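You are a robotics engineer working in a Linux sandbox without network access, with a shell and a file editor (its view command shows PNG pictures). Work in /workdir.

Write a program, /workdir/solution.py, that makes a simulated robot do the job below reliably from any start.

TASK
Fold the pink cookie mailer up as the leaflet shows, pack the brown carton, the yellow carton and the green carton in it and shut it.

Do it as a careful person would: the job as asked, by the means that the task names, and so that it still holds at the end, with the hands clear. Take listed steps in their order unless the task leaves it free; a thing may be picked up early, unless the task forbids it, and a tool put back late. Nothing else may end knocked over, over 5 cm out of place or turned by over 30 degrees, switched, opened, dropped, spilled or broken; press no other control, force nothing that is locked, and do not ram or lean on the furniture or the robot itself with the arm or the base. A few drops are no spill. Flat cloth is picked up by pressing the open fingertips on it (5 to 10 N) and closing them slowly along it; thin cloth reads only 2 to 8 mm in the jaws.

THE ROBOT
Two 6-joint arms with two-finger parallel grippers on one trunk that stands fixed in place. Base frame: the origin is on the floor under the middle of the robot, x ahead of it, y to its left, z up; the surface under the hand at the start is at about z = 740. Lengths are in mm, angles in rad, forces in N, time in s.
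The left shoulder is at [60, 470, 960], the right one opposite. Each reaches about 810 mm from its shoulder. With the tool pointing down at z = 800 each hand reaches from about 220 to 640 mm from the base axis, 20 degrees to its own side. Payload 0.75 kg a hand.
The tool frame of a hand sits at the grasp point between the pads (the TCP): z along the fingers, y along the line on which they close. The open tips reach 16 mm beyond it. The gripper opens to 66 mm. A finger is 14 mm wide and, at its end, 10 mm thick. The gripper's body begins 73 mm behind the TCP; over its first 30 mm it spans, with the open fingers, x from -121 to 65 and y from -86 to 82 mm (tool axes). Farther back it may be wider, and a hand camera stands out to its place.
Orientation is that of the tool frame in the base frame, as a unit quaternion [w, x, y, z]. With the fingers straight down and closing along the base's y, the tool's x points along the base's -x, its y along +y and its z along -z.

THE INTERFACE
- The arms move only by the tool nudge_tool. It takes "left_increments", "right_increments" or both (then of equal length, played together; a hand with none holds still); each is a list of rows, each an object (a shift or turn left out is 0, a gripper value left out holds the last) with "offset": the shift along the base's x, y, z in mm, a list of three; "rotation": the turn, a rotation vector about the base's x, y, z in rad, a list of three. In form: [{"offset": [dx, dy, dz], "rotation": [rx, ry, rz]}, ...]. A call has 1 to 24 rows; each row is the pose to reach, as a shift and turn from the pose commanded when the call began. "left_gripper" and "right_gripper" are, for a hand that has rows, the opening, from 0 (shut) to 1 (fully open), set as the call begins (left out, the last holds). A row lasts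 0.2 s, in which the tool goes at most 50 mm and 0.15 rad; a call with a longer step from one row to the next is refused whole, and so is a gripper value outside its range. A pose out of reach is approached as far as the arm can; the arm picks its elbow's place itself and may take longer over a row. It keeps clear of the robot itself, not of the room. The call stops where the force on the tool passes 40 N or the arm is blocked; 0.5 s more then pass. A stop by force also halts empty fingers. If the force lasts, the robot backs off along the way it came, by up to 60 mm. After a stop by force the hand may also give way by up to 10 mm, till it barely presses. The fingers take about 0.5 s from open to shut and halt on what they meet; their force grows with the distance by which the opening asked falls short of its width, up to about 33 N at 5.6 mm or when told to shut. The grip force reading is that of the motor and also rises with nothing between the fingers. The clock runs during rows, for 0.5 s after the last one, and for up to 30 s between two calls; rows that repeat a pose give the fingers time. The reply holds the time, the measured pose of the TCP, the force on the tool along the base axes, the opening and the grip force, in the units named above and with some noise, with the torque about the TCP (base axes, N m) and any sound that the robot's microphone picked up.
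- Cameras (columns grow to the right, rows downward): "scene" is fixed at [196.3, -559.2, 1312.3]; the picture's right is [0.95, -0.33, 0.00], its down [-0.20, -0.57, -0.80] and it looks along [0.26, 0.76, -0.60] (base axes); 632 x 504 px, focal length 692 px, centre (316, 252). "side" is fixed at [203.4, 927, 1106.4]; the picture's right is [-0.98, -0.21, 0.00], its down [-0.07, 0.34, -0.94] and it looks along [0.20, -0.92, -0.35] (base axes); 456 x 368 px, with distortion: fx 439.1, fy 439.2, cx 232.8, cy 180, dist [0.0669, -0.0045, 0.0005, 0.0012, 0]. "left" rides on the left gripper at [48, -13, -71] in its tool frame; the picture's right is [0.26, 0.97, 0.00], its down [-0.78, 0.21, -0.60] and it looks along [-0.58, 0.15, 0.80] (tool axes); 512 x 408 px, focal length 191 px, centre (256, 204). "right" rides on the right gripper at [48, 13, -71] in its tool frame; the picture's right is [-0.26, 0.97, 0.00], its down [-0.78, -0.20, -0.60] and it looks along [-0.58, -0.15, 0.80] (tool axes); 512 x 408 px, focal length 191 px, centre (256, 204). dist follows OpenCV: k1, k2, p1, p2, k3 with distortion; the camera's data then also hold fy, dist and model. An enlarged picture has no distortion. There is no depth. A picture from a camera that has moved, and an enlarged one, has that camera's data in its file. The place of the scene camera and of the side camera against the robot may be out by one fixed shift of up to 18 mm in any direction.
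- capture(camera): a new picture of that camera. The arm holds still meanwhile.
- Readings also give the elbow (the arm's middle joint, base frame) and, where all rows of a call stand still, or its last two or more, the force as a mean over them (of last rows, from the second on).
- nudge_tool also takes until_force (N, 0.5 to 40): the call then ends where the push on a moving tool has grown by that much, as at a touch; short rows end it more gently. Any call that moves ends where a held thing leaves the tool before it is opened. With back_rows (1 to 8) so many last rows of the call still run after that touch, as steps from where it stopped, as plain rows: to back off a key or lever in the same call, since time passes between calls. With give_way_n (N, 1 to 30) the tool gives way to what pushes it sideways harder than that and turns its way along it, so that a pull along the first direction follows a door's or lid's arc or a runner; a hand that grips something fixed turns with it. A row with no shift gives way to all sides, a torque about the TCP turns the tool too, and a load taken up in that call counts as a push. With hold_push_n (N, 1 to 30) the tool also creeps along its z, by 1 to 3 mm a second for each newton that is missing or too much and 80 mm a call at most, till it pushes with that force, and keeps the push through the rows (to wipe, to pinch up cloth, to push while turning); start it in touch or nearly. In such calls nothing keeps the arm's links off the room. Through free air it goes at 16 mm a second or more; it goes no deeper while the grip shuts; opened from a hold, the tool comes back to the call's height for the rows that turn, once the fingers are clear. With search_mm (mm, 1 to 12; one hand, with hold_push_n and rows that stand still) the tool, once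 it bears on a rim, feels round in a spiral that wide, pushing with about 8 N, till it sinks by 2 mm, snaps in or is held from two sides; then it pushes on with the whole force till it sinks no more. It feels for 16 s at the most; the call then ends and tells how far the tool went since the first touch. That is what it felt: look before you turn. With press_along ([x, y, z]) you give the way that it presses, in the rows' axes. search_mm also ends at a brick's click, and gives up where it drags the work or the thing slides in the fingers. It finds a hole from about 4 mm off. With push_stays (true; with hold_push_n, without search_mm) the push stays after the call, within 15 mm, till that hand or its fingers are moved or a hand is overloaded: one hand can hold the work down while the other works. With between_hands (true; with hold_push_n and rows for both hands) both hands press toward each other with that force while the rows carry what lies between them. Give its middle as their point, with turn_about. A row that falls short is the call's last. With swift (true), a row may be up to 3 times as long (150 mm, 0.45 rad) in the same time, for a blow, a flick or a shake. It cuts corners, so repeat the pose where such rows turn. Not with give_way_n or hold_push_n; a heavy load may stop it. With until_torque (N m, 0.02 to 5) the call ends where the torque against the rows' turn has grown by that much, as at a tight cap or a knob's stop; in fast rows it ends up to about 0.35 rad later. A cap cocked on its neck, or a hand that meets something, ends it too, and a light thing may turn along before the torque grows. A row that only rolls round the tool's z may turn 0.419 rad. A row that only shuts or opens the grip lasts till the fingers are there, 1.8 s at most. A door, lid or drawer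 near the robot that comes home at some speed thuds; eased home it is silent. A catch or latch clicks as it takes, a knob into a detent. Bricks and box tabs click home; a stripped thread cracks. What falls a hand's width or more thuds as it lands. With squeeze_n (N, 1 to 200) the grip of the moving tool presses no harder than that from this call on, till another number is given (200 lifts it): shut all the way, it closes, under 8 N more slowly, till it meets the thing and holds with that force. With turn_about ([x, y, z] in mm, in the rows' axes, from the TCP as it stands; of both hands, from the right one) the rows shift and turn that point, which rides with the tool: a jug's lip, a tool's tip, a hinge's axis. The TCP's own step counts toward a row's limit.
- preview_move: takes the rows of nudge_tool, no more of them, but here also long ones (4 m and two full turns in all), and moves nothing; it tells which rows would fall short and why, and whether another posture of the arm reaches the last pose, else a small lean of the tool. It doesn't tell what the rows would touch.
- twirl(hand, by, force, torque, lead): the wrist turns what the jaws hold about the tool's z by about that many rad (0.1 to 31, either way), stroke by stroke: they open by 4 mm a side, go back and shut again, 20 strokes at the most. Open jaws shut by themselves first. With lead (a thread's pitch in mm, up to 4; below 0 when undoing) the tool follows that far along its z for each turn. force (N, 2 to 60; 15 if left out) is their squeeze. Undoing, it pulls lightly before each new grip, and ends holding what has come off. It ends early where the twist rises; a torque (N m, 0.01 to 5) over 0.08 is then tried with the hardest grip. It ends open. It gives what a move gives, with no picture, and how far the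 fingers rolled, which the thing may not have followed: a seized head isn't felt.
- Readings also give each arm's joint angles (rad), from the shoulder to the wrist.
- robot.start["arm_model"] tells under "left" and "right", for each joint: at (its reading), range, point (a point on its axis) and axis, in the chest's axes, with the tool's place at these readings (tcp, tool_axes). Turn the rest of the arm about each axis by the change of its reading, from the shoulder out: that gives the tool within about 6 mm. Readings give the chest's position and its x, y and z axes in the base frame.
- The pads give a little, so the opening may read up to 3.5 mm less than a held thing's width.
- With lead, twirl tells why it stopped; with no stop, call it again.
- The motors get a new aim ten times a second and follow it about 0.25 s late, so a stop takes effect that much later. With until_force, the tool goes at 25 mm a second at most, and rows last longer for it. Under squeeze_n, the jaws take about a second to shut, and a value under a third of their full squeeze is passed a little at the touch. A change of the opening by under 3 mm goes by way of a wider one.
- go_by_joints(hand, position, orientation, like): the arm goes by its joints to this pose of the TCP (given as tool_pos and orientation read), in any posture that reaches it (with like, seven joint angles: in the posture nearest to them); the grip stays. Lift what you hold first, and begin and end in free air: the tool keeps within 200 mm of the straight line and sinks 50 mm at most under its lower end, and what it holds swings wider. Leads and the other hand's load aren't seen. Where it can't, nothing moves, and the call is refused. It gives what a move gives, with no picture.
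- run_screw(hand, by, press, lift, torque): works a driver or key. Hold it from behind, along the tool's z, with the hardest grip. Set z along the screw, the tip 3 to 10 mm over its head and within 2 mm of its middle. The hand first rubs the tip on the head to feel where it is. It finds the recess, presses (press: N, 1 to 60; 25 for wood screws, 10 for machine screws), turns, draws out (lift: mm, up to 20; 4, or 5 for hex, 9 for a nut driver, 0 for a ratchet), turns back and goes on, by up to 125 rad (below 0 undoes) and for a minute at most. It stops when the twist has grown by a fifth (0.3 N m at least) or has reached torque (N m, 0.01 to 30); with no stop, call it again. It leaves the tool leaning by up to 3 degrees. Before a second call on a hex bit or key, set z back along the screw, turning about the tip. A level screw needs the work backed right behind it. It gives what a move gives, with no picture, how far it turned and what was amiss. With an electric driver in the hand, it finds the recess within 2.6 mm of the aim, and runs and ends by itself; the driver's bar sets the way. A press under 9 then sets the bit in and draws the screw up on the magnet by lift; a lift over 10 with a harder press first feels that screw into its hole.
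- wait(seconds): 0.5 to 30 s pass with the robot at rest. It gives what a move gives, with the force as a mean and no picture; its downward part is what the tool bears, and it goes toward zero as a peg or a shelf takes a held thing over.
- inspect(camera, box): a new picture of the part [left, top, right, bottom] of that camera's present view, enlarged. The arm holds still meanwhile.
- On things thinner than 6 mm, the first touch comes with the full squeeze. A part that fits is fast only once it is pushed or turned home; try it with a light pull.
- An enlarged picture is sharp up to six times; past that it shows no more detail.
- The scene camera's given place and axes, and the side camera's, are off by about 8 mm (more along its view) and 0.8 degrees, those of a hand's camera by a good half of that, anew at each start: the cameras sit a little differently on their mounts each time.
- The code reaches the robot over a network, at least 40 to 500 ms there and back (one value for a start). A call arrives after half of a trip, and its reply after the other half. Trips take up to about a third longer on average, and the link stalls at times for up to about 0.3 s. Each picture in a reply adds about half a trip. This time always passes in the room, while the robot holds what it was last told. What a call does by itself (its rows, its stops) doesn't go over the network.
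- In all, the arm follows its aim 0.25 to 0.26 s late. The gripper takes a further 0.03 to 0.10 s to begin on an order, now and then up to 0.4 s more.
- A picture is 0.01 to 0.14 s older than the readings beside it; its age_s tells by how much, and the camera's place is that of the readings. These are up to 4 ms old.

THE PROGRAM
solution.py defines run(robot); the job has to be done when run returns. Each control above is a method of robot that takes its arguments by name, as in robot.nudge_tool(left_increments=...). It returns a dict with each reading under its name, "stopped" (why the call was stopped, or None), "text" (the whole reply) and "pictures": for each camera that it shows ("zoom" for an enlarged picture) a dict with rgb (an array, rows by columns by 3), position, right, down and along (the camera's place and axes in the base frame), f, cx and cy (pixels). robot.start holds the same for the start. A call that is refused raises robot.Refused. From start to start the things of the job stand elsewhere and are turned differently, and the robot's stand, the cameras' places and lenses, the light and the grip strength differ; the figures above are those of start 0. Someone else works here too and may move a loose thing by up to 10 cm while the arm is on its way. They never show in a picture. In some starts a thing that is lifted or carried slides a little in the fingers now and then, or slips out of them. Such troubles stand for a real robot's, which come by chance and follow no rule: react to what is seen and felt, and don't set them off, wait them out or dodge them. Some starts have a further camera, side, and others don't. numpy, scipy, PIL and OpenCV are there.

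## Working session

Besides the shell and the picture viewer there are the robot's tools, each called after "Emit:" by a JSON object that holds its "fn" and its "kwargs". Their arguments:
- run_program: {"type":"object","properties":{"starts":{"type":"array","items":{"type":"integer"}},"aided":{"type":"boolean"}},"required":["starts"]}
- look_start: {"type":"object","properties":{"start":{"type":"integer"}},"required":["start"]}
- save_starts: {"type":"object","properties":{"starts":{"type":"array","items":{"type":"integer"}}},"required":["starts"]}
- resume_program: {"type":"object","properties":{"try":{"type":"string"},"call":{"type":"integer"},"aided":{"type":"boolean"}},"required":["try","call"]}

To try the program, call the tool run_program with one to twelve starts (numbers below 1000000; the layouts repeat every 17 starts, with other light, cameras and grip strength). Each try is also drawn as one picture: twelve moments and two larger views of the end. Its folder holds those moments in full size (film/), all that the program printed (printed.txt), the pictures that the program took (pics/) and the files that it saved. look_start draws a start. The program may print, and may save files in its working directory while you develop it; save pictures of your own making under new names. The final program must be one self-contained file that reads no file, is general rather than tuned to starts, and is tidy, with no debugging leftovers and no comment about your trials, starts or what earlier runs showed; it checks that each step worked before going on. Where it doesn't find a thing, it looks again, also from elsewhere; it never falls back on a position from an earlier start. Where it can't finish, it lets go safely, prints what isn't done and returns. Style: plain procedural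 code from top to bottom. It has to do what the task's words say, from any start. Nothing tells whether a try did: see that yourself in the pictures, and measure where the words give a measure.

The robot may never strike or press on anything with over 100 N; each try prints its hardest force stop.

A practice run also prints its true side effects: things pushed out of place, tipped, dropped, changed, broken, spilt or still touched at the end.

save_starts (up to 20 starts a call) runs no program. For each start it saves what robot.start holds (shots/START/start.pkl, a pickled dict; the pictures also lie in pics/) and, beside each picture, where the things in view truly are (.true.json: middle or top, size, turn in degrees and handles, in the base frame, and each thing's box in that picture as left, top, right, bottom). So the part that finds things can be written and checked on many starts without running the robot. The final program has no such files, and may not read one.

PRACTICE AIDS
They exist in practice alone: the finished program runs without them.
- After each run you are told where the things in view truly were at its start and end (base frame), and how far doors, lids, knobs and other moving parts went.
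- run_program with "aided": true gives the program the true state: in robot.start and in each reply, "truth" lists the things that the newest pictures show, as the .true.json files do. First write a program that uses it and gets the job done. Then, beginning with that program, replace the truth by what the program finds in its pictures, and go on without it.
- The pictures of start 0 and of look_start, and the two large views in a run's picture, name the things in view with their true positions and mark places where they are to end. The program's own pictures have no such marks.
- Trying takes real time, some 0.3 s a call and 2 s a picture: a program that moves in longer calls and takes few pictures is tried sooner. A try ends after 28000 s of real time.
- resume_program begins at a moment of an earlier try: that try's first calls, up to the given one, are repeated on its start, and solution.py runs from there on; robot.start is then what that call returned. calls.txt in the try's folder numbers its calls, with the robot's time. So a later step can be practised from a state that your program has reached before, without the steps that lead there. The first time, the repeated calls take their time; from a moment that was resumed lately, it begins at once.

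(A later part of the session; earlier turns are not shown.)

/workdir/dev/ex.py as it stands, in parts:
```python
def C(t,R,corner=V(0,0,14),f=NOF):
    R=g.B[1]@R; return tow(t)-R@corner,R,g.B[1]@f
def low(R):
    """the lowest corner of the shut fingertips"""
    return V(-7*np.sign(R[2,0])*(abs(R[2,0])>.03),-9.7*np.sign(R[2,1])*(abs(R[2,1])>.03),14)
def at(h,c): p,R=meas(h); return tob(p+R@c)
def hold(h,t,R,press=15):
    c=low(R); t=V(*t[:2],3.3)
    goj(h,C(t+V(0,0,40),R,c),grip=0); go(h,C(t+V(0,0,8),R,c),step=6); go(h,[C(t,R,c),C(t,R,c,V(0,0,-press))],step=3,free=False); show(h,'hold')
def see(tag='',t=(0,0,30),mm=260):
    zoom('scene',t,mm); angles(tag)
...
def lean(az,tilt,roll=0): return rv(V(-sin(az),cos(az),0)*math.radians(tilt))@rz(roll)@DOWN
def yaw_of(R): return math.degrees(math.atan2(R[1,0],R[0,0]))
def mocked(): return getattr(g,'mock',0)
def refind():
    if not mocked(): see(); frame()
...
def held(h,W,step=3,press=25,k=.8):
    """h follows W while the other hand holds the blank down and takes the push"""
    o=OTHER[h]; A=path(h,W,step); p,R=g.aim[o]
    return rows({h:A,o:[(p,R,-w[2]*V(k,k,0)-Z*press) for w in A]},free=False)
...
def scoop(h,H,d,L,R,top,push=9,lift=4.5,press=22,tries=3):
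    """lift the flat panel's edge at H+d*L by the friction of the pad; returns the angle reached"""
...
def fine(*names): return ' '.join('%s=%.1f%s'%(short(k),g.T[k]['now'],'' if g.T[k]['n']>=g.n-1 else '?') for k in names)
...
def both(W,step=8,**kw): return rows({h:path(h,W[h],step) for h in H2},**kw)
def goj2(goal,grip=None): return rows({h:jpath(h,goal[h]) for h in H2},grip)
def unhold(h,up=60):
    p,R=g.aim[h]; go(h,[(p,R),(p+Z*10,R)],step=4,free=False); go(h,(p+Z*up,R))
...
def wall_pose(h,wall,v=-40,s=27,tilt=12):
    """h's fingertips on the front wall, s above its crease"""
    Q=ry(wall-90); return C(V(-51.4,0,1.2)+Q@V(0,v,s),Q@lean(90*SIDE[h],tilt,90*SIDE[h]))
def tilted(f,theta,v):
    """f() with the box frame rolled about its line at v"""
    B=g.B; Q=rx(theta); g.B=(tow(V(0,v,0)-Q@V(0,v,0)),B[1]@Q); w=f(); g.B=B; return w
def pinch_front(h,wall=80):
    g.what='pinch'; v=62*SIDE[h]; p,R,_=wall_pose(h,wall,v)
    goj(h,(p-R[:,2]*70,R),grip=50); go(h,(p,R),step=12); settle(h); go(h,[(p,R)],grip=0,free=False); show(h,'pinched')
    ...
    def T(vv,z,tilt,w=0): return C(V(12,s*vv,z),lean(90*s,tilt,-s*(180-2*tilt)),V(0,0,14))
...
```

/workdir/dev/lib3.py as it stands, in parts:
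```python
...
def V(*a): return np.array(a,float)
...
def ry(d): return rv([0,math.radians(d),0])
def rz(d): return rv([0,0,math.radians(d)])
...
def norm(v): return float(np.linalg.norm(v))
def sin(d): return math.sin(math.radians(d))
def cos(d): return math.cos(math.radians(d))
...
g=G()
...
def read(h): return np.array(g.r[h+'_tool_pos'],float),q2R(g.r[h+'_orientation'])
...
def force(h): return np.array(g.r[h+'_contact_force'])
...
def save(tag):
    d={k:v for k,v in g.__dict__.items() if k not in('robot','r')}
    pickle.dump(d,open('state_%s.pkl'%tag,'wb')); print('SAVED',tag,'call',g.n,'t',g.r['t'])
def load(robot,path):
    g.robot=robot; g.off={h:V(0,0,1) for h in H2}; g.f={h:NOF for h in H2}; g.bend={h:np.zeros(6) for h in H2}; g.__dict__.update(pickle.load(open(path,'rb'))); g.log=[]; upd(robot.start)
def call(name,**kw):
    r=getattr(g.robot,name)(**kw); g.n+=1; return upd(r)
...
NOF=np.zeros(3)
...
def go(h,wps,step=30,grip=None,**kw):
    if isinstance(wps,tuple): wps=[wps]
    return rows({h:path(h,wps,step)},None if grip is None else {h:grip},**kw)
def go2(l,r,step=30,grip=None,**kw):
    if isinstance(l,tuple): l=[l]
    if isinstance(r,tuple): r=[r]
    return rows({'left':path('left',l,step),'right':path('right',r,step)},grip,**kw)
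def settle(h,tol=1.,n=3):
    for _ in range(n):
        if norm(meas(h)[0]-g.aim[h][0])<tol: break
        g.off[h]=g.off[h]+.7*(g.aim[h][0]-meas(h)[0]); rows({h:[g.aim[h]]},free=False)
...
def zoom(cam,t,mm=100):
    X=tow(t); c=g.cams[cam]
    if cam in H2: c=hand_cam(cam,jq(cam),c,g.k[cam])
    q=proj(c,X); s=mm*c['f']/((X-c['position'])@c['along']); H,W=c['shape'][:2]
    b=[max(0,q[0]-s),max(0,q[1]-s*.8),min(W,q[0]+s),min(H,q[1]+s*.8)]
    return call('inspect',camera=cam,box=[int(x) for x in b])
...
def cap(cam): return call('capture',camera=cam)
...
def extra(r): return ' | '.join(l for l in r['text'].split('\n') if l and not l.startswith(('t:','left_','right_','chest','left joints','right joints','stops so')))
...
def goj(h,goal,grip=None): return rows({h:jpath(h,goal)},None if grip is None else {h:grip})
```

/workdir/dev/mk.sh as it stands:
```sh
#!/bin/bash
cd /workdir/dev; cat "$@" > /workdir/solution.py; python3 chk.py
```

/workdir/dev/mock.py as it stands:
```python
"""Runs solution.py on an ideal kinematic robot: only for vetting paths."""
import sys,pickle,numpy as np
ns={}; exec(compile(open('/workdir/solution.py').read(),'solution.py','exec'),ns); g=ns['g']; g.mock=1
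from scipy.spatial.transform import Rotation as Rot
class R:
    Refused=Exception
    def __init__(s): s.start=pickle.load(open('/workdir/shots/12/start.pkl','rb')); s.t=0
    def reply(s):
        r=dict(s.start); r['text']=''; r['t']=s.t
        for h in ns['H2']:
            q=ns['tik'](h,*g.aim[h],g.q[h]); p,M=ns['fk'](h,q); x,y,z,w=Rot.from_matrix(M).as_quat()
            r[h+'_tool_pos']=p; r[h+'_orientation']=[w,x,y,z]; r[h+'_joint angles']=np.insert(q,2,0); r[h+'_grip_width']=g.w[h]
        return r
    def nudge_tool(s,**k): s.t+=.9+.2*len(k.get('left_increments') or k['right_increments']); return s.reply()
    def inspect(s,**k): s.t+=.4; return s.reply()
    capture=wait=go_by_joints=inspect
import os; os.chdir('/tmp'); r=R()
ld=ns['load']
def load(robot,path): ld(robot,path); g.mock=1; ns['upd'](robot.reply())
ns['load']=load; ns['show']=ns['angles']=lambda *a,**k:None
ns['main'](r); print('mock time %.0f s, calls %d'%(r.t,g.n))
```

View /workdir/v/a.png

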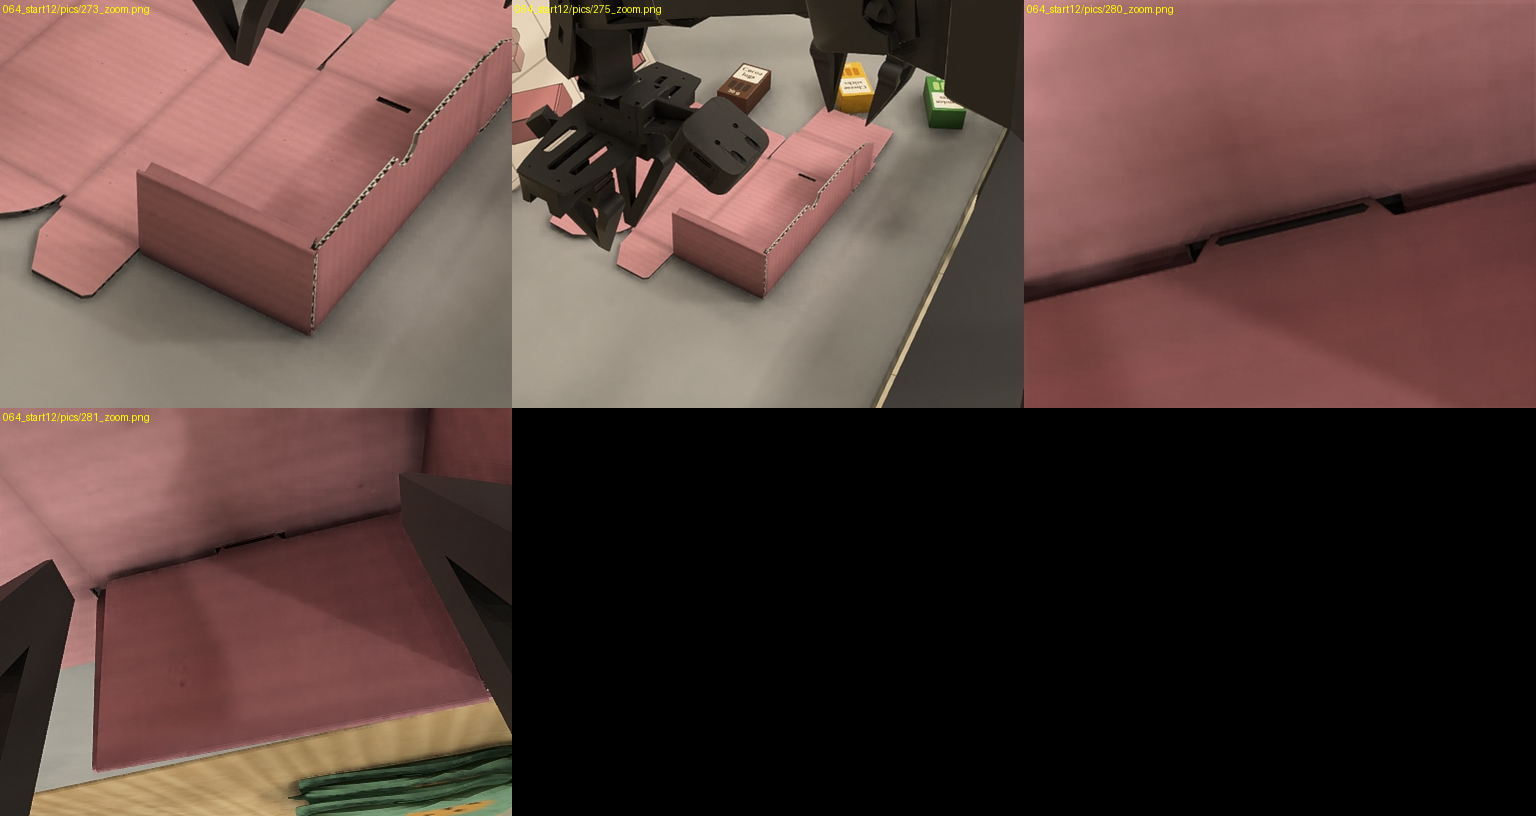

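```bash
cd /workdir/dev; cat > e.py <<'E'
def main(robot):
    load(robot,'/workdir/runs/065_start12/state_pressed.pkl'); g.tolerate=1; g.leaf=630; g.ang={'front':90,'fearL':90,'outerL':90,'topL':70,'innerL':108}
    h='left'; R=lean(90,0,-180+12); R=lean(90,0,-180)
    def rep(t): r=zoom('right',(0,86,3),22); x=extra(r); cap('scene'); print(t,fine('left outer wall','left wall top','left inner wall','front wall'),at(h,V(0,0,14)),g.B[1].T@force(h),g.r[h+'_grip_width'],x[:80])
    go(h,C(V(0,89,90),R),grip=40); go(h,C(V(0,89,30),R),step=10); settle(h); rep('around')
    go(h,C(V(0,89,30),R),grip=0,free=False,squeeze_n=12); rep('light')
    for f in (5,10,16):
        go(h,C(V(0,89,28),R,f=-Z*f),step=3,free=False); rep('press %d'%f)
    go(h,C(V(0,89,22),R),grip=30,free=False,squeeze_n=200); rep('off')
    go(h,C(V(0,89,30),R)); go(h,C(V(0,89,30),R),grip=0,free=False); rep('hard')
    for f in (8,16,26):
        go(h,C(V(0,89,28),R,f=-Z*f),step=3,free=False); rep('press %d'%f)
    go(h,C(V(0,89,28),R),grip=30,free=False); rep('off')
E
./mk.sh lib3.py model.py vis1.py cal2.py coll.py ex.py e.py; python3 mock.py | grep -E 'VET|REACH|mock|Err'
```

```text
   VET 254 side l:tip-fearL -2@0/1 l:finger-fearL -2@0/1 l:tip-outerL -6@0/1 l:finger-outerL -6@0/1 l:finger-topL -3@0/1 l:tip-innerL -5@0/1 l:finger-innerL -4@0/1
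   VET 257 side l:tip-fearL -2@0/2 l:finger-fearL -2@1/2 l:tip-outerL -6@0/2 l:finger-outerL -6@0/2 l:finger-topL -4@1/2 l:tip-innerL -5@0/2 l:finger-innerL -4@0/2
   VET 260 side l:tip-fearL -2@0/2 l:finger-fearL -2@0/2 l:tip-outerL -6@0/2 l:finger-outerL -6@0/2 l:finger-topL -4@0/2 l:tip-innerL -5@0/2 l:finger-innerL -4@0/2
   VET 263 side l:tip-fearL -2@0/2 l:finger-fearL -2@0/2 l:tip-outerL -6@0/2 l:finger-outerL -6@0/2 l:finger-topL -4@0/2 l:tip-innerL -5@0/2 l:finger-innerL -4@0/2
   VET 270 side l:tip-fearL -2@0/1 l:finger-fearL -2@0/1 l:tip-outerL -6@0/1 l:finger-outerL -6@0/1 l:finger-topL -3@0/1 l:tip-innerL -5@0/1 l:finger-innerL -4@0/1
   VET 273 side l:tip-fearL -2@0/3 l:finger-fearL -2@2/3 l:tip-outerL -6@0/3 l:finger-outerL -6@0/3 l:finger-topL -4@2/3 l:tip-innerL -5@0/3 l:finger-innerL -4@0/3
   VET 276 side l:tip-fearL -2@0/2 l:finger-fearL -2@0/2 l:tip-outerL -6@0/2 l:finger-outerL -6@0/2 l:finger-topL -4@0/2 l:tip-innerL -5@0/2 l:finger-innerL -4@0/2
   VET 279 side l:tip-fearL -2@0/3 l:finger-fearL -2@0/3 l:tip-outerL -6@0/3 l:finger-outerL -6@0/3 l:finger-topL -4@0/3 l:tip-innerL -5@0/3 l:finger-innerL -4@0/3
mock time 26 s, calls 285
```

Emit:
{"fn": "resume_program", "kwargs": {"try": "065_start12", "call": 250, "aided": true}}

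```text
start 12: the program ran to its end; ended at 532 s after 36 calls; force stops 0; side effects: none; picture: runs/066_start12/film.png
truly, at the start (base frame, mm): pink cookie mailer middle [359.0, 110.0, 741.0], turned -81.0 degrees; brown carton middle [499.0, -126.0, 754.0], turned -180.0 degrees; pink cookie mailer inside top [363.0, 111.0, 743.0], turned -81.0 degrees; yellow carton middle [381.0, -163.0, 754.0], turned 39.0 degrees; green carton middle [273.0, -218.0, 754.0], turned 24.0 degrees; orange star disc middle [368.0, -436.0, 760.0], turned -90.0 degrees; blue clover disc middle [448.0, -436.0, 760.0], turned -90.0 degrees; pink cookie mailer right inner wall middle [386.0, -74.0, 741.0], turned to -0.0 degrees (shut 90.0, open 0.0); wooden disc rest middle [368.0, -436.0, 749.0], turned -90.0 degrees; yellow flower disc middle [288.0, -436.0, 760.0], turned -90.0 degrees; pink cookie mailer right wall top middle [382.0, -43.0, 741.0], turned to -0.0 degrees (shut 90.0, open 0.0); pink cookie mailer front wall middle [279.0, 99.0, 741.0], turned to 0.0 degrees (shut 90.0, open 0.0); red press knob middle [543.0, -436.0, 754.0], turned -90.0 degrees; pink cookie mailer left front ear middle [264.0, 210.0, 741.0], turned to -0.0 degrees (shut 90.0, open 0.0); pink cookie mailer right outer wall middle [377.0, -11.0, 741.0], turned to -0.0 degrees (shut 90.0, open 0.0); pink cookie mailer right front ear middle [297.0, -12.0, 741.0], turned to -0.0 degrees (shut 90.0, open 0.0)
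truly, at the end (base frame, mm): pink cookie mailer middle [367.0, 68.0, 742.0], turned -95.0 degrees; brown carton middle [499.0, -126.0, 754.0], turned -180.0 degrees; pink cookie mailer inside top [371.0, 68.0, 743.0], turned -95.0 degrees; yellow carton middle [385.0, -193.0, 754.0], turned 35.0 degrees; green carton middle [273.0, -218.0, 754.0], turned 24.0 degrees; pink cookie mailer left inner wall middle [376.0, 154.0, 772.0], turned to 94.1 degrees (shut 90.0, open 0.0); pink cookie mailer left wall top middle [376.0, 158.0, 800.0], turned to 85.1 degrees (shut 90.0, open 0.0); pink cookie mailer left outer wall middle [376.0, 162.0, 771.0], turned to 89.5 degrees (shut 90.0, open 0.0); pink cookie mailer left front ear middle [345.0, 161.0, 771.0], turned to 89.4 degrees (shut 90.0, open 0.0); pink cookie mailer left back ear middle [457.0, 173.0, 742.0], turned to 1.3 degrees (shut 90.0, open 0.0); pink cookie mailer front wall middle [314.0, 73.0, 770.0], turned to 85.5 degrees (shut 90.0, open 0.0); pink cookie mailer back wall middle [448.0, 61.0, 741.0], turned to 0.0 degrees (shut 90.0, open 0.0); pink cookie mailer right front ear middle [303.0, -38.0, 769.0], turned to 0.1 degrees (shut 90.0, open 0.0); pink cookie mailer right outer wall middle [356.0, -54.0, 742.0], turned to 0.0 degrees (shut 90.0, open 0.0); pink cookie mailer right back ear middle [435.0, -51.0, 742.0], turned to 0.3 degrees (shut 90.0, open 0.0); pink cookie mailer left lid wing middle [536.0, 156.0, 742.0], turned to 0.4 degrees (shut 90.0, open 0.0)
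truly, parts that move: pink cookie mailer right inner wall turns from 90 (shut) to 0 (open) degrees: -0 at the start, -0 to -0 on the way, -0 at the end; pink cookie mailer right wall top turns from 90 (shut) to 0 (open) degrees: -0 at the start, -0 to 1.2 on the way, 0.9 at the end; pink cookie mailer front wall turns from 90 (shut) to 0 (open) degrees: 0 at the start, 0 to 90.3 on the way, 85.5 at the end; pink cookie mailer left front ear turns from 90 (shut) to 0 (open) degrees: -0 at the start, -0 to 89.4 on the way, 89.4 at the end; pink cookie mailer right outer wall turns from 90 (shut) to 0 (open) degrees: -0 at the start, -0.1 to 0.7 on the way, 0 at the end; pink cookie mailer right front ear turns from 90 (shut) to 0 (open) degrees: -0 at the start, -0 to 0.1 on the way, 0.1 at the end; pink cookie mailer left inner wall turns from 90 (shut) to 0 (open) degrees: 108.5 at the start, 94.1 to 110.4 on the way, 94.1 at the end; pink cookie mailer left wall top turns from 90 (shut) to 0 (open) degrees: 69.8 at the start, 69.6 to 85.2 on the way, 85.1 at the end
around low=89.7 lwt=70.2 liw=107.5 fw=89.2 [ 0.9 88.5 30.5] [-4.5  3.5  1. ] 39.7 12.80 times; it has an f, cx and cy of its own
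light low=90.0 lwt=69.6 liw=110.4 fw=85.9 [ 2.6 88.4 31.5] [-0.6  1.3  2.8] 8.8 12.75 times; it has an f, cx and cy of its own
   > heard: click
press 5 low=89.6 lwt=81.0 liw=99.4 fw=85.6 [ 2.5 88.4 29.8] [ 1.8 -2.2 14.8] 9.3 12.75 times; it has an f, cx and cy of its own
press 10 low=89.6 lwt=81.8 liw=98.6 fw=85.6 [ 2.  88.8 28.9] [ 4.4 -3.1 17. ] 9.4 12.75 times; it has an f, cx and cy of its own
press 16 low=89.6 lwt=82.9 liw=97.5 fw=85.6 [ 2.  89.  28.2] [ 4.7 -3.6 17.2] 9.3 12.75 times; it has an f, cx and cy of its own
off low=89.5 lwt=82.8 liw=96.4 fw=85.6 [ 3.4 88.  24.1] [-0.7 -0.5 -2. ] 30.3 12.75 times; it has an f, cx and cy of its own
hard low=89.6 lwt=83.1 liw=97.3 fw=85.6 [ 1.1 89.  31.4] [ 1.9 -0.8  0.8] 8.8 13.13 times; it has an f, cx and cy of its own
press 8 low=89.6 lwt=83.1 liw=97.3 fw=85.5 [-0.  89.4 30.9] [ 0.7  0.4 18.1] 8.8 13.13 times; it has an f, cx and cy of its own
press 16 low=89.6 lwt=83.2 liw=97.3 fw=85.5 [ 0.3 89.2 31.4] [ 1.1  2.1 25.7] 8.8 12.75 times; it has an f, cx and cy of its own
press 26 low=89.6 lwt=85.2 liw=95.2 fw=85.5 [ 0.2 89.2 31.1] [ 5.  -1.7 33.9] 8.9 12.75 times; it has an f, cx and cy of its own
off low=89.5 lwt=85.1 liw=94.1 fw=85.5 [ 1.  87.3 28.4] [-1.1  1.3 -3.9] 29.6 12.75 times; it has an f, cx and cy of its own
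```

```bash
cd /workdir/dev; python3 top2.py; tail -25 ../runs/055_start12/solution.py | cut -c1-330; tail -14 ../runs/053_start12/solution.py | cut -c1-330; tail -9 ../runs/052_start12/solution.py | cut -c1-330
```

```text
0 [('b', 331, -70), ('y', 350, -159), ('g', 485, -68)] | []
1 [('b', 279, -114), ('y', 332, -209), ('g', 393, -110)] | []
2 [('b', 571, -67), ('y', 465, -67), ('g', 393, -176)] | []
3 [('b', 339, -88), ('y', 408, -190), ('g', 527, 6)] | []
4 [('b', 392, -70), ('y', 255, -121), ('g', 455, -194)] | [(-336, 368), (-336, 368)]
5 [('b', 431, -146), ('y', 532, -99), ('g', 478, -259)] | []
6 [('b', 436, -183), ('y', 506, -85), ('g', 548, -205)] | []
7 [('b', 500, -305), ('y', 470, -45), ('g', 506, -183)] | []
8 [('b', 342, -130), ('y', 573, -59), ('g', 549, -219)] | []
9 [('b', 323, -202), ('y', 525, -94), ('g', 419, -224)] | []
10 [('b', 432, -102), ('y', 346, -223), ('g', 592, -113)] | [(-436, 368), (-436, 448)]
11 [('b', 344, -197), ('y', 542, -311), ('g', 402, -107)] | []
12 [('b', 499, -126), ('y', 381, -163), ('g', 273, -218)] | [(-436, 448), (-436, 543)]
13 [('b', 333, -163), ('y', 443, -192), ('g', 592, -176)] | []
14 [('b', 431, -188), ('y', 548, -126), ('g', 317, -140)] | []
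15 [('b', 436, -82), ('y', 402, -206), ('g', 568, -25)] | [(-336, 368), (-336, 448)]
16 [('b', 506, -246), ('y', 422, -128), ('g', 465, 33)] | []
        go(h,[C(e+d*7,R,c),C(e+d*7,R,c,-Z*5)],step=2,free=False); a=at(h,c); print('down',a,g.B[1].T@force(h))
        held(h,[C(e,R,c,-Z*5-d*3),C(e-d*1.5,R,c,-Z*4-d*push)],3,press); a=at(h,c); print('push',a,g.B[1].T@force(h))
        if (a-e)@d<-7: held(h,[C(a+Z*20,R,c)],8,press); continue
        held(h,ring(H,axis,lambda b:e-d*1.5,lambda b:R,c,lambda b:-d*push+Z*min(lift,b*lift/12),0,top),4,press)
        r=at(h,c)-H; ang=math.degrees(math.atan2(r[2],r@d)); print('lifted',ang,math.hypot(r[2],r@d),g.B[1].T@force(h))
        if math.hypot(r[2],r@d)>L-8: return ang,c
        held(h,[C(at(h,c)+Z*10,R,c)],8,press)
    raise SystemError('no scoop')
def ear(h,k,wall,over=120):
    """k=-1 front, +1 back"""
    s=SIDE[h]; R=lean(90*s,25,-90*s); c=V(0,0,14); W=[]; g.what='ear'
    up=V(k*cos(wall),0,sin(wall)); n=V(-k*sin(wall),0,cos(wall)); o=V(k*51.4,s*90,1.3)+up*27
    for b in np.linspace(-35,over,11):
        e=V(0,s,0)*cos(b)+n*sin(b); m=n*cos(b)-V(0,s,0)*sin(b); W.append(C(o+e*32-m*11,R,c))
    p=W[0][0]; go(h,[(g.aim[h][0]*V(1,1,0)+Z*820,g.aim[h][1]),(p*V(1,1,0)+Z*820,W[0][1]),W[0]],grip=0)
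    held(h,W,7,22); see('ear in',(0,60,30),150); go(h,(W[-1][0]+g.B[1]@V(-k*4,s*25,50),W[-1][1]),step=10); see('ear out',(0,60,30),150)
def main(robot):
    load(robot,'/workdir/runs/053_start12/state_up.pkl'); g.leaf=650; g.ang={'front':74}
    h='left'; p,R=g.aim[h]; go(h,(p+V(-5,20,60),R)); refind()
    ear(h,-1,80); g.ang['fearL']=74
    p,R=g.aim[h]; go(h,(p+V(0,100,80),R))
    p,R=g.aim['right']; go('right',[(p,R),(p+Z*10,R)],step=4,free=False); go('right',(p+V(0,-40,110),R))
    Rh=lean(-90,28,180); goj('right',C(V(0,-70,120),Rh)); hold('right',V(0,-70,0),Rh,22); refind()
    R=rx(-3)@lean(180,8,180); goj(h,C(V(-20,190,130),R)); save('ear')
    a,c=scoop(h,V(-25,93.2,0),V(0,1,0),120.1,R,20,push=5,lift=1.5); see('',(0,100,30),150); save('scooped')
def main(robot):
    load(robot,'/workdir/runs/052_start12/state_up.pkl'); g.leaf=650; g.ang={'front':24}
    h='left'; d=V(-1,0,0); R=ry(-3)@lean(90,35,-90); H=V(-51.4,0,1.5); c=V(low(R)[0],-33,14)
    p,R0=g.aim['right']; go2(C(V(-110,45,50),R,c),[(p,R0),(p+Z*15,R0)],step=6,free=False); refind()
    Rh=lean(-90,33,90); ch=low(Rh); t=V(5,-40,3.3)
    go('right',C(t+Z*8,Rh,ch),step=6); go('right',[C(t,Rh,ch),C(t,Rh,ch,-Z*22)],step=3,free=False)
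    go(h,[C(V(-112,45,45),R,c),C(V(-112,45,12),R,c)],step=8)
    def to(b,f): 
        z=min(57.4*sin(b)-10,38); return C(V(-51.4-(57.4*cos(b) if b<90 else z/math.tan(math.radians(b))),45,z),R,c,V(f,0,0)+Z*(4 if b<50 else 0))
    b0=24
    for a in (60,75,90,100,110,120):
        held(h,[to(b,np.interp(b,[b0,b0+12,90],[0,9,11])) for b in list(range(b0,a,6))+[a]],6,22); see('%d'%a,(-50,0,30),150); print(at(h,c),g.B[1].T@force(h))
        b0=max(24,int(a*.4)); held(h,[to(b0-6,0)],8,22); see('   free',(-50,0,30),150); print(g.B[1].T@force(h))
    call('wait',seconds=20); see('',(-50,0,30),150); save('up')
    a,c=scoop(h,V(-51.4,36,0),d,57.4,R,42,lift=6); see('',(-50,0,30),150)
    held(h,[C(V(-116,36,25),R,c)],6,22); refind(); go(h,C(V(-116,30,3),R,c),step=6)
    def to(b,low=9): return C(H+V(-57.4*cos(b),min(62,30+b*.5),57.4*sin(b)-low),R,c)
    held(h,[to(b,min(9,57*sin(b)-2)) for b in range(12,50,6)],5,22); see('',(-50,0,30),150); save('half')
    if g.T['front wall']['now']<25 and not mocked(): return
    for a in (60,75,90,100,110,120):
        held(h,[to(b) for b in range(max(48,a-30),min(a,90)+1,6)]+([C(H+V(48*sin(a-90),62,48*cos(a-90)),R,c)] if a>90 else []),7,22); see('%d'%a,(-50,0,30),150); print(at(h,c),g.B[1].T@force(h))
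        held(h,[C(at(h,c)*V(0,1,1)+V(-51.4-57*cos(min(a,90)-35),0,-6),R,c)],8,22); see('   free',(-50,0,30),150)
    call('wait',seconds=20); see('',(-50,0,30),150); save('up')
```

View /workdir/v/a.png

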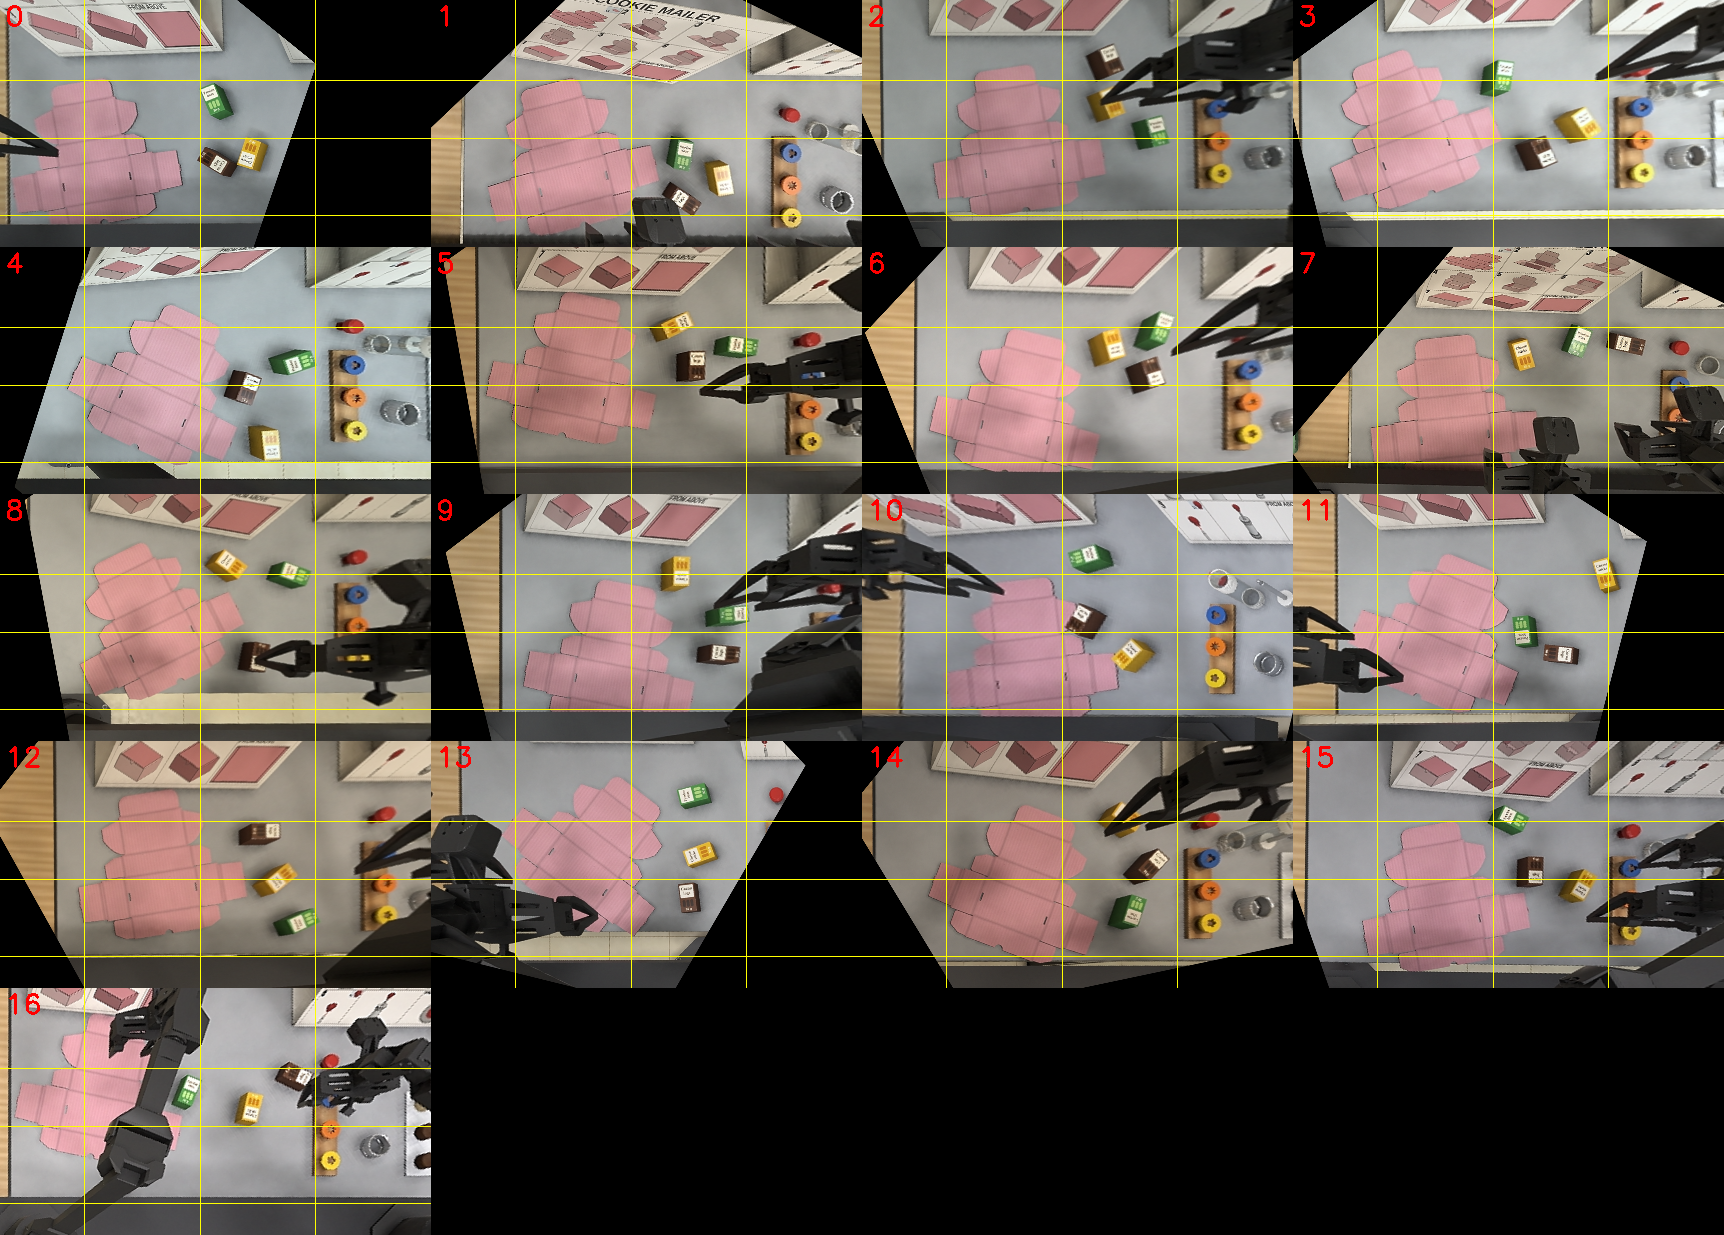

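```bash
cd /workdir; cat runs/052_start12/printed.txt | cut -c1-150 | head -40; echo; cat runs/053_start12/printed.txt | cut -c1-150 | head -24; echo; cat runs/055_start12/printed.txt | cut -c1-150 | head; tail -12 runs/052_start12/solution.py | head -4 | cut -c1-300
```

```text
70 hold r tip [ 34.8 -37.9   6.5] err [-0.2  1.2 -0.5] F [ 8.2  8.4 20.1] w 0.1 25.6 
71  ANG  [364.0, 69.0, 741.0] 7.0 0
down [-114.6   34.7    1.2] [ 1.4 -0.1 10.7]
push [-111.7   36.    -0. ] [-17.8   2.4   3.1]
lifted 38.30577204402064 56.23756097018444 [-17.8  10.4   4.2]
81  ANG fw=53 [367.0, 70.0, 741.0] 5.0 0
83  ANG fw=24 [366.0, 70.0, 741.0] 5.0 0
86  ANG fw=38 [370.0, 71.0, 742.0] 2.0 0
SAVED half call 86 t 202.9
88 60 ANG fw=24 [372.0, 71.0, 741.0] 1.0 0
[-79.1  59.4  42.6] [-0.8  0.5 -2.4]
90    free ANG fw=24 [372.0, 71.0, 741.0] 1.0 0
92 75 ANG fw=24 [372.0, 71.0, 741.0] 1.0 0
[-68.7  61.1  47.8] [-2.6  2.8  1.2]
94    free ANG fw=24 [372.0, 71.0, 741.0] 1.0 0
96 90 ANG fw=24 [372.0, 71.0, 741.0] 1.0 0
[-50.1  60.5  51.4] [-4.1  2.8  1.4]
98    free ANG fw=24 [372.0, 71.0, 741.0] 1.0 0
100 100 ANG fw=24 [372.0, 71.0, 741.0] 1.0 0
[-42.5  61.1  50. ] [-3.9  2.5  1.6]
102    free ANG fw=24 [372.0, 71.0, 741.0] 1.0 0
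104 110 ANG fw=24 [372.0, 71.0, 741.0] 1.0 0
[-34.5  60.9  47.4] [-3.6  3.2  0.7]
106    free ANG fw=24 [372.0, 71.0, 741.0] 1.0 0
108 120 ANG fw=24 [372.0, 71.0, 741.0] 1.0 0
[-27.1  60.7  43.7] [-2.9  3.3  0.7]
110    free ANG fw=24 [372.0, 71.0, 741.0] 1.0 0
112  ANG fw=24 [372.0, 71.0, 741.0] 1.0 0
SAVED up call 112 t 255.9

114  ANG fw=17 [371.0, 71.0, 742.0] 1.0 0
119 60 ANG fw=74 row=1 [372.0, 69.0, 741.0] 0.0 0
[-68.   44.7  44.2] [-6.6  1.3  4.1]
121    free ANG fw=37 row=1 [372.0, 69.0, 741.0] 0.0 0
[-0.1 -0.5  1. ]
123 75 ANG fw=92 row=1 [370.0, 69.0, 741.0] -1.0 0
[-52.8  45.3  43.4] [-6.7  2.6  2.6]
125    free ANG fw=46 row=1 [370.0, 69.0, 741.0] -1.0 0
[0.7 0.2 1.6]
127 90 ANG fw=111 row=1 [369.0, 69.0, 741.0] -1.0 0
[-40.3  46.4  41. ] [-8.2  1.   0.8]
129    free ANG fw=57 row=1 [369.0, 69.0, 741.0] -1.0 0
[ 2.8 -2.3 -2.8]
131 100 ANG fw=121 row=1 [369.0, 70.0, 741.0] -1.0 0
[-32.1  47.6  41.6] [-7.4  1.9  1.3]
133    free ANG fw=64 row=1 [369.0, 70.0, 741.0] -1.0 0
[ 3.6 -2.4 -2.5]
135 110 ANG fw=126 row=1 [369.0, 70.0, 741.0] -1.0 0
[-25.1  47.6  42.6] [-9.7  3.7  2.7]
137    free ANG fw=70 row=1 [368.0, 70.0, 741.0] -1.0 0
[ 3.1 -3.  -3.2]
139 120 ANG fw=128 [369.0, 69.0, 741.0] -3.0 0
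[-22.7  47.5  41.1] [-15.3   6.4   4.2]
141    free ANG fw=73 [369.0, 69.0, 741.0] -3.0 0

145  ANG fw=73 [370.0, 69.0, 741.0] -3.0 0
148 ear in ANG fw=74 lfe=116 [373.0, 69.0, 741.0] -5.0 0
150 ear out ANG fw=68 lfe=60 [373.0, 69.0, 741.0] -5.0 0
157 hold r tip [ -2.5 -62.    5.1] err [-2.4 -0.5 -2.7] F [ 1.9  4.9 18.7] w 0.0 26.0 
158  ANG fw=68 lfe=60 [373.0, 68.0, 741.0] -5.0 0
SAVED ear call 159 t 365.7
down [-25.2 220.3   0.6] [-0.  -1.6 16. ]
push [-26.4 214.5   0.5] [-0.2  9.4  2. ]
lifted 21.850344602618698 112.49451000093194 [ 0.1  0.3 -3.1]
166  ANG fw=68 lfe=60 liw=1 lwt=1 [373.0, 68.0, 741.0] -5.0 0
    load(robot,'/workdir/runs/043_start12/state_work.pkl'); g.leaf=650
    hold('right',V(35,-45,5),lean(-90,32,90),22); refind()
    h='left'; d=V(-1,0,0); R=ry(-3)@lean(90,25,-90); H=V(-51.4,0,1.5)
    a,c=scoop(h,V(-51.4,36,0),d,57.4,R,42,lift=6); see('',(-50,0,30),150)
```

```bash
cd /workdir/dev; cat > st.py <<'E'
def world(R): return g.B[1].T@R
def slide(x,y,yaw,press=13):
    g.what='drag'; p0,a0=g.B[0],yaw_of(g.B[1]); p1=V(x,y,p0[2])
    def spot(h,t,k): return p0+(p1-p0)*k+rz(a0+(yaw-a0)*k)@t
    def cost(h,t): return sum(max(0,280-p[0])*3+max(0,math.hypot(p[0]-60,p[1]-470*SIDE[h])-610)*2+max(0,p[0]-450)*.3 for p in (spot(h,t,k) for k in (0,.5,1)))-abs(t[1])*.1
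    T={h:min((V(u,SIDE[h]*v,3.3) for u,v in ((25,180),(25,125),(78,112),(160,105),(80,60),(150,60))),key=lambda t:cost(h,t)) for h in H2}; print(T)
    R={h:lean(90*SIDE[h],18,0) for h in H2}
    def W(k,dz,f=None): return {h:(spot(h,T[h],k)+Z*dz-R[h]@low(R[h]),R[h],NOF if f is None else f[h]) for h in H2}
    def play(seq,step,**kw): both({h:[w[h] for w in seq] for h in H2},step,**kw)
    down={h:-Z*press for h in H2}; pull={}
    for h in H2: d=spot(h,T[h],1)-spot(h,T[h],0); pull[h]=down[h]+d/max(norm(d),10)*.4*press
    goj2(W(0,70),{h:0 for h in H2}); play([W(0,8)],12); play([W(0,0),W(0,0,down)],3,free=False)
    play([W(k,0,pull) for k in np.linspace(0,1,6)],9,free=False); g.B=(p1,rz(yaw)); play([W(1,0,down),W(1,0),W(1,10)],5,free=False); play([W(1,90)],30)
def front_up():
    h='right'; d=V(-1,0,0); v=-62; g.what='front'
    goj(h,C(V(-110,v-30,90),lean(-90,25,90)),grip=66)
    hold('left',V(12,18,0),world(lean(90,33,-90)),22); refind()
    a,c=scoop(h,V(-51.4,v,0),d,57.4,ry(-3)@lean(-90,25,90),42,lift=6); see('scooped',(-50,0,30),150)
    R=ry(-3)@lean(-90,33,90); c=V(low(R)[0],c[1],14)
    held(h,[C(V(-113,v,38),R,c),C(V(-116,v,22),R,c)],6,22); refind(); b0=24 if mocked() else g.T['front wall']['now']
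    def to(b,f):
        z=min(57.4*sin(b)-10,38); return C(V(-51.4-(57.4*cos(b) if b<90 else z/math.tan(math.radians(b))),v,z),R,c,V(f,0,0)+Z*(4 if b<50 and f else 0))
    go(h,C(V(-114,v,max(3,57.4*sin(b0)-12)),R,c),step=6)
    held(h,[to(b,np.interp(b,[b0,b0+12,90],[0,9,9])) for b in np.linspace(b0,88,12)],6,22); see('pushed',(-50,0,30),150)
    call('wait',seconds=30); held(h,[to(45,0)],8,22); see('crept',(-50,0,30),150)
    held(h,[to(b,np.interp(b,[45,60,90],[0,9,11])) for b in np.linspace(45,116,12)],6,22); see('over',(-50,0,30),150)
    held(h,[to(60,0)],8,22); g.ang={'front':72}
    p,R=g.aim[h]; go(h,(p+Z*70,R)); unhold('left',90); refind()
def back_pose(b,f=0,out=0):
    r=np.interp(b,[25,70,95],[58,62,70]); v=np.interp(b,[25,55,85],[95,90,70]); depth=np.interp(b,[25,70],[16,11])
    R=ry(np.interp(b,[40,75,95,127],[0,22,15,-10]))@lean(90,50,-90); n=V(-sin(b),0,cos(b))
    return C(V(51.4,v+out,1.3)+V(cos(b),0,sin(b))*r-n*depth,R,f=n*f)
def back_up():
    h,o='left','right'; v=-62; goj(h,back_pose(50,0,110),grip=0); pinch_front(o); g.what='back'; g.ang={'front':80}
    go2(back_pose(25,0,85),[tilted(lambda:wall_pose(o,80,v),k,-213) for k in (0,4,8,12)],step=10,free=False); see('tilted',(80,60,30),170)
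    go(h,back_pose(25),step=12,free=False); see('under',(80,60,30),170); save('under')
    go(o,[tilted(lambda:wall_pose(o,80,v),k,-213) for k in (8,4,0)],step=10,free=False); see('lowered',(80,60,30),170); g.ang={'front':72,'back':25}
    p,R=g.aim[o]; go(o,[(p,R)],grip=40,free=False); go(o,(p-R[:,2]*70,R)); see('released',(80,60,30),170)
    hold(o,V(-26,-68,0),lean(-90,33,70),25); see('held',(80,60,30),170); save('held')
    b0=25
    for a in (45,65,80,92):
        g.ang_path=lambda k:{'back':b0+(a-b0)*k}; held(h,[back_pose(b,b/30) for b in np.linspace(b0,a,5)[1:]],7,25); b0=a; see('back %d'%a,(50,60,60),170)
    g.ang_path=lambda k:{'back':max(48,92-52*k)}; held(h,[back_pose(b) for b in np.linspace(92,40,6)[1:]],10,25); see('let go',(50,60,60),170)
    unhold(o,70); refind(); hold(o,V(15,-142,0),lean(-90,33,90),28); refind(); save('outer'); b0=40
    for a in (70,90,110,125):
        g.ang_path=lambda k:{'back':max(48,b0+(a-b0)*k)}; held(h,[back_pose(b,max(0,b-48)/18) for b in np.linspace(b0,a,5)[1:]],7,28); b0=a; see('back %d'%a,(50,60,60),170)
    g.ang_path=lambda k:{'back':max(72,125-65*k)}; held(h,[back_pose(b) for b in np.linspace(125,60,8)[1:]]+[back_pose(60,0,90)],10,28); unhold(o,70); refind()
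E
cat > e.py <<'E'
def main(robot):
    load(robot,'/workdir/runs/031_start12/state_cal.pkl'); g.leaf=570; g.ang={}; g.off={h:V(0,0,1) for h in H2}
    slide(305,100,30); refind(); save('slid')
    front_up(); save('front')
    back_up(); save('back')
E
./mk.sh lib3.py model.py vis1.py cal2.py coll.py ex.py st.py e.py; python3 mock.py | grep -E 'VET|REACH|mock|Err|left'
```

```text
{'left': array([ 78. , 112. ,   3.3]), 'right': array([  25. , -180. ,    3.3])}
   VET 55 front r:rail-stand 5@3/5
   VET 56 front r:rail-stand 6@0/3
   VET 57 front r:rail-stand 7@2/4
   VET 58 front r:rail-stand 8@0/6
   VET 63 front l:d405-r:d405 9@16/17
   VET 66 front l:d405-r:d405 11@0/6
   VET 68 front l:d405-r:d405 1@18/19
   VET 70 front l:d405-r:d405 3@0/7
   VET 73 front l:d405-r:d405 9@2/3
   VET 74 front l:plate-stand -13@12/13
   VET 78 pinch r:tip-front -6@0/1 r:finger-front -7@0/1 r:finger-fearR -2@0/1
   VET 79 back l:plate-stand -12@0/7 r:tip-front -6@5/7 r:finger-front -4@3/7 r:finger-fearR -1@1/7
   REACH 79 back left 2 7 [0.09, 0.49, 2.74, 2.13, 0.96, -3.06]
   VET 81 back l:plate-stand 4@0/8
   REACH 81 back left 0 8 [0.16, 0.53, 2.71, 2.22, 0.97, -3.09]
   VET 83 back r:tip-front -6@0/6 r:finger-front -4@2/6 r:finger-fearR -1@4/6
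   VET 90 back r:finger-fearR -0@4/6 r:finger-front 3@5/6
   VET 91 back r:finger-front 0@2/9 r:finger-fearR -2@0/9
   VET 93 back l:tip-back -1@2/4 l:tip-bearL -0@0/4 l:finger-bearL -3@0/4 l:tip-wingL -2@3/4 l:finger-wingL -10@3/4 r:finger-front 0@0/4 r:finger-fearR -2@0/4 l:tip-lid 3@3/4
   VET 95 back l:tip-back 1@3/4 l:tip-lid -1@3/4 l:tip-bearL 1@3/4 l:finger-bearL 0@0/4 l:tip-wingL -2@2/4 l:finger-wingL -13@0/4 r:finger-front 0@0/4 r:finger-fearR -2@0/4 l:finger-lid 1@3/4 l:rail-wingL 3@3/4
   VET 97 back l:tip-back -0@1/4 l:tip-lid -1@2/4 l:finger-lid -2@1/4 l:tip-bearL 2@0/4 l:finger-wingL -14@1/4 l:tip-wingL -1@0/4 l:rail-wingL 0@3/4 r:finger-front 0@0/4 r:finger-fearR -2@0/4
   VET 99 back l:tip-lid -1@3/4 l:finger-lid -2@0/4 l:tip-wingL 0@0/4 l:finger-wingL -11@0/4 l:rail-wingL -0@0/4 r:finger-front 0@0/4 r:finger-fearR -2@0/4 r:plate-wingR -3@3/4 r:rail-wingR -4@3/4
   VET 101 back l:tip-lid -1@5/10 l:finger-lid -2@2/10 l:tip-wingL -2@6/10 l:finger-wingL -14@8/10 l:rail-wingL -0@1/10 r:finger-front 0@0/10 r:finger-fearR -2@0/10 r:rail-wingR 3@0/10 r:plate-wingR -2@0/10 l:tip-back -0@3/10 l:tip-bearL 1@4/10 l:finger-bearL 0@6/10
   VET 103 back r:finger-front 0@0/8 r:finger-fearR -2@0/8
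   VET 108 back l:finger-bearL 0@2/8 l:finger-wingL -13@0/8 l:tip-wingL -2@4/8 l:tip-back 0@7/8 l:tip-lid -1@6/8 l:tip-bearL 1@6/8 l:finger-lid -1@7/8 l:rail-wingL 1@7/8
   VET 110 back l:tip-back -1@0/6 l:tip-lid -2@0/6 l:finger-lid -3@0/6 l:tip-wingL -2@0/6 l:finger-wingL -13@0/6 l:rail-wingL -0@3/6
   VET 112 back l:tip-lid -1@0/8 l:finger-lid -1@0/8 l:tip-wingL 1@1/8 l:finger-wingL -8@0/8 l:rail-wingL 2@0/8 r:finger-bearR 3@7/8
   VET 114 back l:rail-stand -13@3/4 l:tip-lid -0@0/4 l:finger-lid 0@0/4 l:tip-wingL 1@0/4 l:finger-wingL -6@0/4 r:finger-bearR -0@3/4
   REACH 114 back left 2 4 [0.88, 0.26, 2.63, 2.93, 0.65, -3.08]
   VET 116 back l:rail-stand -6@0/23 l:tip-lid 1@0/23 l:finger-lid 3@0/23 l:tip-wingL 3@0/23 l:finger-wingL -5@0/23 r:finger-bearR 1@0/23 l:plate-stand 4@22/23
   REACH 116 back left 0 23 [0.87, 0.26, 2.63, 2.9, 0.65, -3.05]
mock time 147 s, calls 119
```

```bash
cd /workdir/dev; python3 - <<'E'
s=open('st.py').read()
s=s.replace("v=-62; g.what='front'","v=-68; g.what='front'").replace("V(12,18,0)","V(18,20,0)").replace("ry(-3)@lean(-90,25,90),42","ry(-3)@lean(-90,27,90),42")
s=s.replace("""r=np.interp(b,[25,70,95],[58,62,70]); v=np.interp(b,[25,55,85],[95,90,70]); depth=np.interp(b,[25,70],[16,11])
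    R=ry(np.interp(b,[40,75,95,127],[0,22,15,-10]))@lean(90,50,-90); n=V(-sin(b),0,cos(b))""","""r=np.interp(b,[25,55,90],[46,52,68]); v=np.interp(b,[25,50,80],[95,88,68]); depth=np.interp(b,[25,55,90],[15,14,10])
    R=rz(-32)@lean(90,48,-90); n=V(-sin(b),0,cos(b))""")
s=s.replace("lean(-90,33,70)","lean(-90,33,62)")
s=s.replace("back_pose(50,0,110)","back_pose(50,0,90)")
s=s.replace("return C(V(51.4,v+out,1.3)+","return C(V(51.4+out*.6,v+out,1.3)+")
s=s.replace("back_pose(25,0,85)","back_pose(25,0,55)")
open('st.py','w').write(s)
E
./mk.sh lib3.py model.py vis1.py cal2.py coll.py ex.py st.py e.py; python3 mock.py | grep -E 'VET|REACH|mock|Err|left' | sed -E 's/ [lr]:(tip|finger)-(back|lid|bearL|wingL|front|fearR) -?[0-9]+@[0-9/]+//g' | grep -vE 'VET [0-9]+ [a-z]+$'
```

```text
{'left': array([ 78. , 112. ,   3.3]), 'right': array([  25. , -180. ,    3.3])}
   VET 55 front r:rail-stand 10@2/5
   VET 56 front r:rail-stand 11@0/3
   VET 57 front r:rail-stand 11@2/4
   VET 68 front l:d405-r:d405 9@18/19
   VET 70 front l:d405-r:d405 12@0/7
   VET 93 back l:rail-wingL -5@3/4
   VET 95 back l:rail-wingL -6@2/6
   VET 97 back l:rail-wingL -5@0/4
   VET 99 back l:rail-wingL 1@0/4 r:plate-wingR -3@2/4 r:d405-lid -0@3/4 r:d405-tuck -1@3/4
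   VET 101 back r:plate-wingR -3@0/10 l:rail-wingL -7@8/10
   VET 108 back l:rail-wingL -7@0/8
   VET 110 back l:rail-wingL -4@0/8 l:d405-tuck 3@1/8
   VET 112 back r:finger-bearR 3@3/4
   VET 114 back r:finger-bearR -0@3/4
   VET 116 back r:finger-bearR 1@0/25
mock time 147 s, calls 120
```

```bash
cd /workdir/dev; sed -i 's/rz(-32)@lean(90,48,-90)/rz(-30)@lean(90,54,-90)/; s/lean(-90,33,62)/lean(-90,33,68)/; s/for a in (45,65,80,92)/for a in (45,65,80,89)/; s/V(15,-142,0)/V(5,-144,0)/' st.py; ./mk.sh lib3.py model.py vis1.py cal2.py coll.py ex.py st.py e.py; python3 mock.py | grep -E 'VET|REACH|mock|Err|left' | sed -E 's/ [lr]:(tip|finger)-(back|lid|bearL|wingL|front|fearR) -?[0-9]+@[0-9/]+//g' | grep -vE 'VET [0-9]+ [a-z]+$'
```

```text
{'left': array([ 78. , 112. ,   3.3]), 'right': array([  25. , -180. ,    3.3])}
   VET 55 front r:rail-stand 10@2/5
   VET 56 front r:rail-stand 11@0/3
   VET 57 front r:rail-stand 11@2/4
   VET 68 front l:d405-r:d405 9@18/19
   VET 70 front l:d405-r:d405 12@0/7
   VET 79 back l:cam-table 2@4/7
   VET 81 back l:cam-table 2@0/6
   VET 93 back l:rail-wingL -3@3/4
   VET 95 back l:rail-wingL -4@1/6
   VET 97 back l:rail-wingL -0@3/4
   VET 99 back l:rail-wingL 2@0/4 r:plate-wingR -3@3/4 r:rail-wingR -1@3/4
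   VET 101 back r:rail-wingR 2@0/10 r:plate-wingR -2@0/10 l:rail-wingL -1@7/10
   VET 108 back l:rail-wingL -3@1/8
   VET 110 back l:rail-wingL -0@2/8
mock time 148 s, calls 120
```

```bash
cd /workdir/dev; sed -i 's/rz(-30)@lean(90,54,-90)/rz(-30)@lean(90,np.interp(b,[25,45],[47,54]),-90)/' st.py; ./mk.sh lib3.py model.py vis1.py cal2.py coll.py ex.py st.py e.py; python3 mock.py | grep -E 'table|REACH|mock|Err' | cut -c1-150
```

```text
mock time 148 s, calls 120
```

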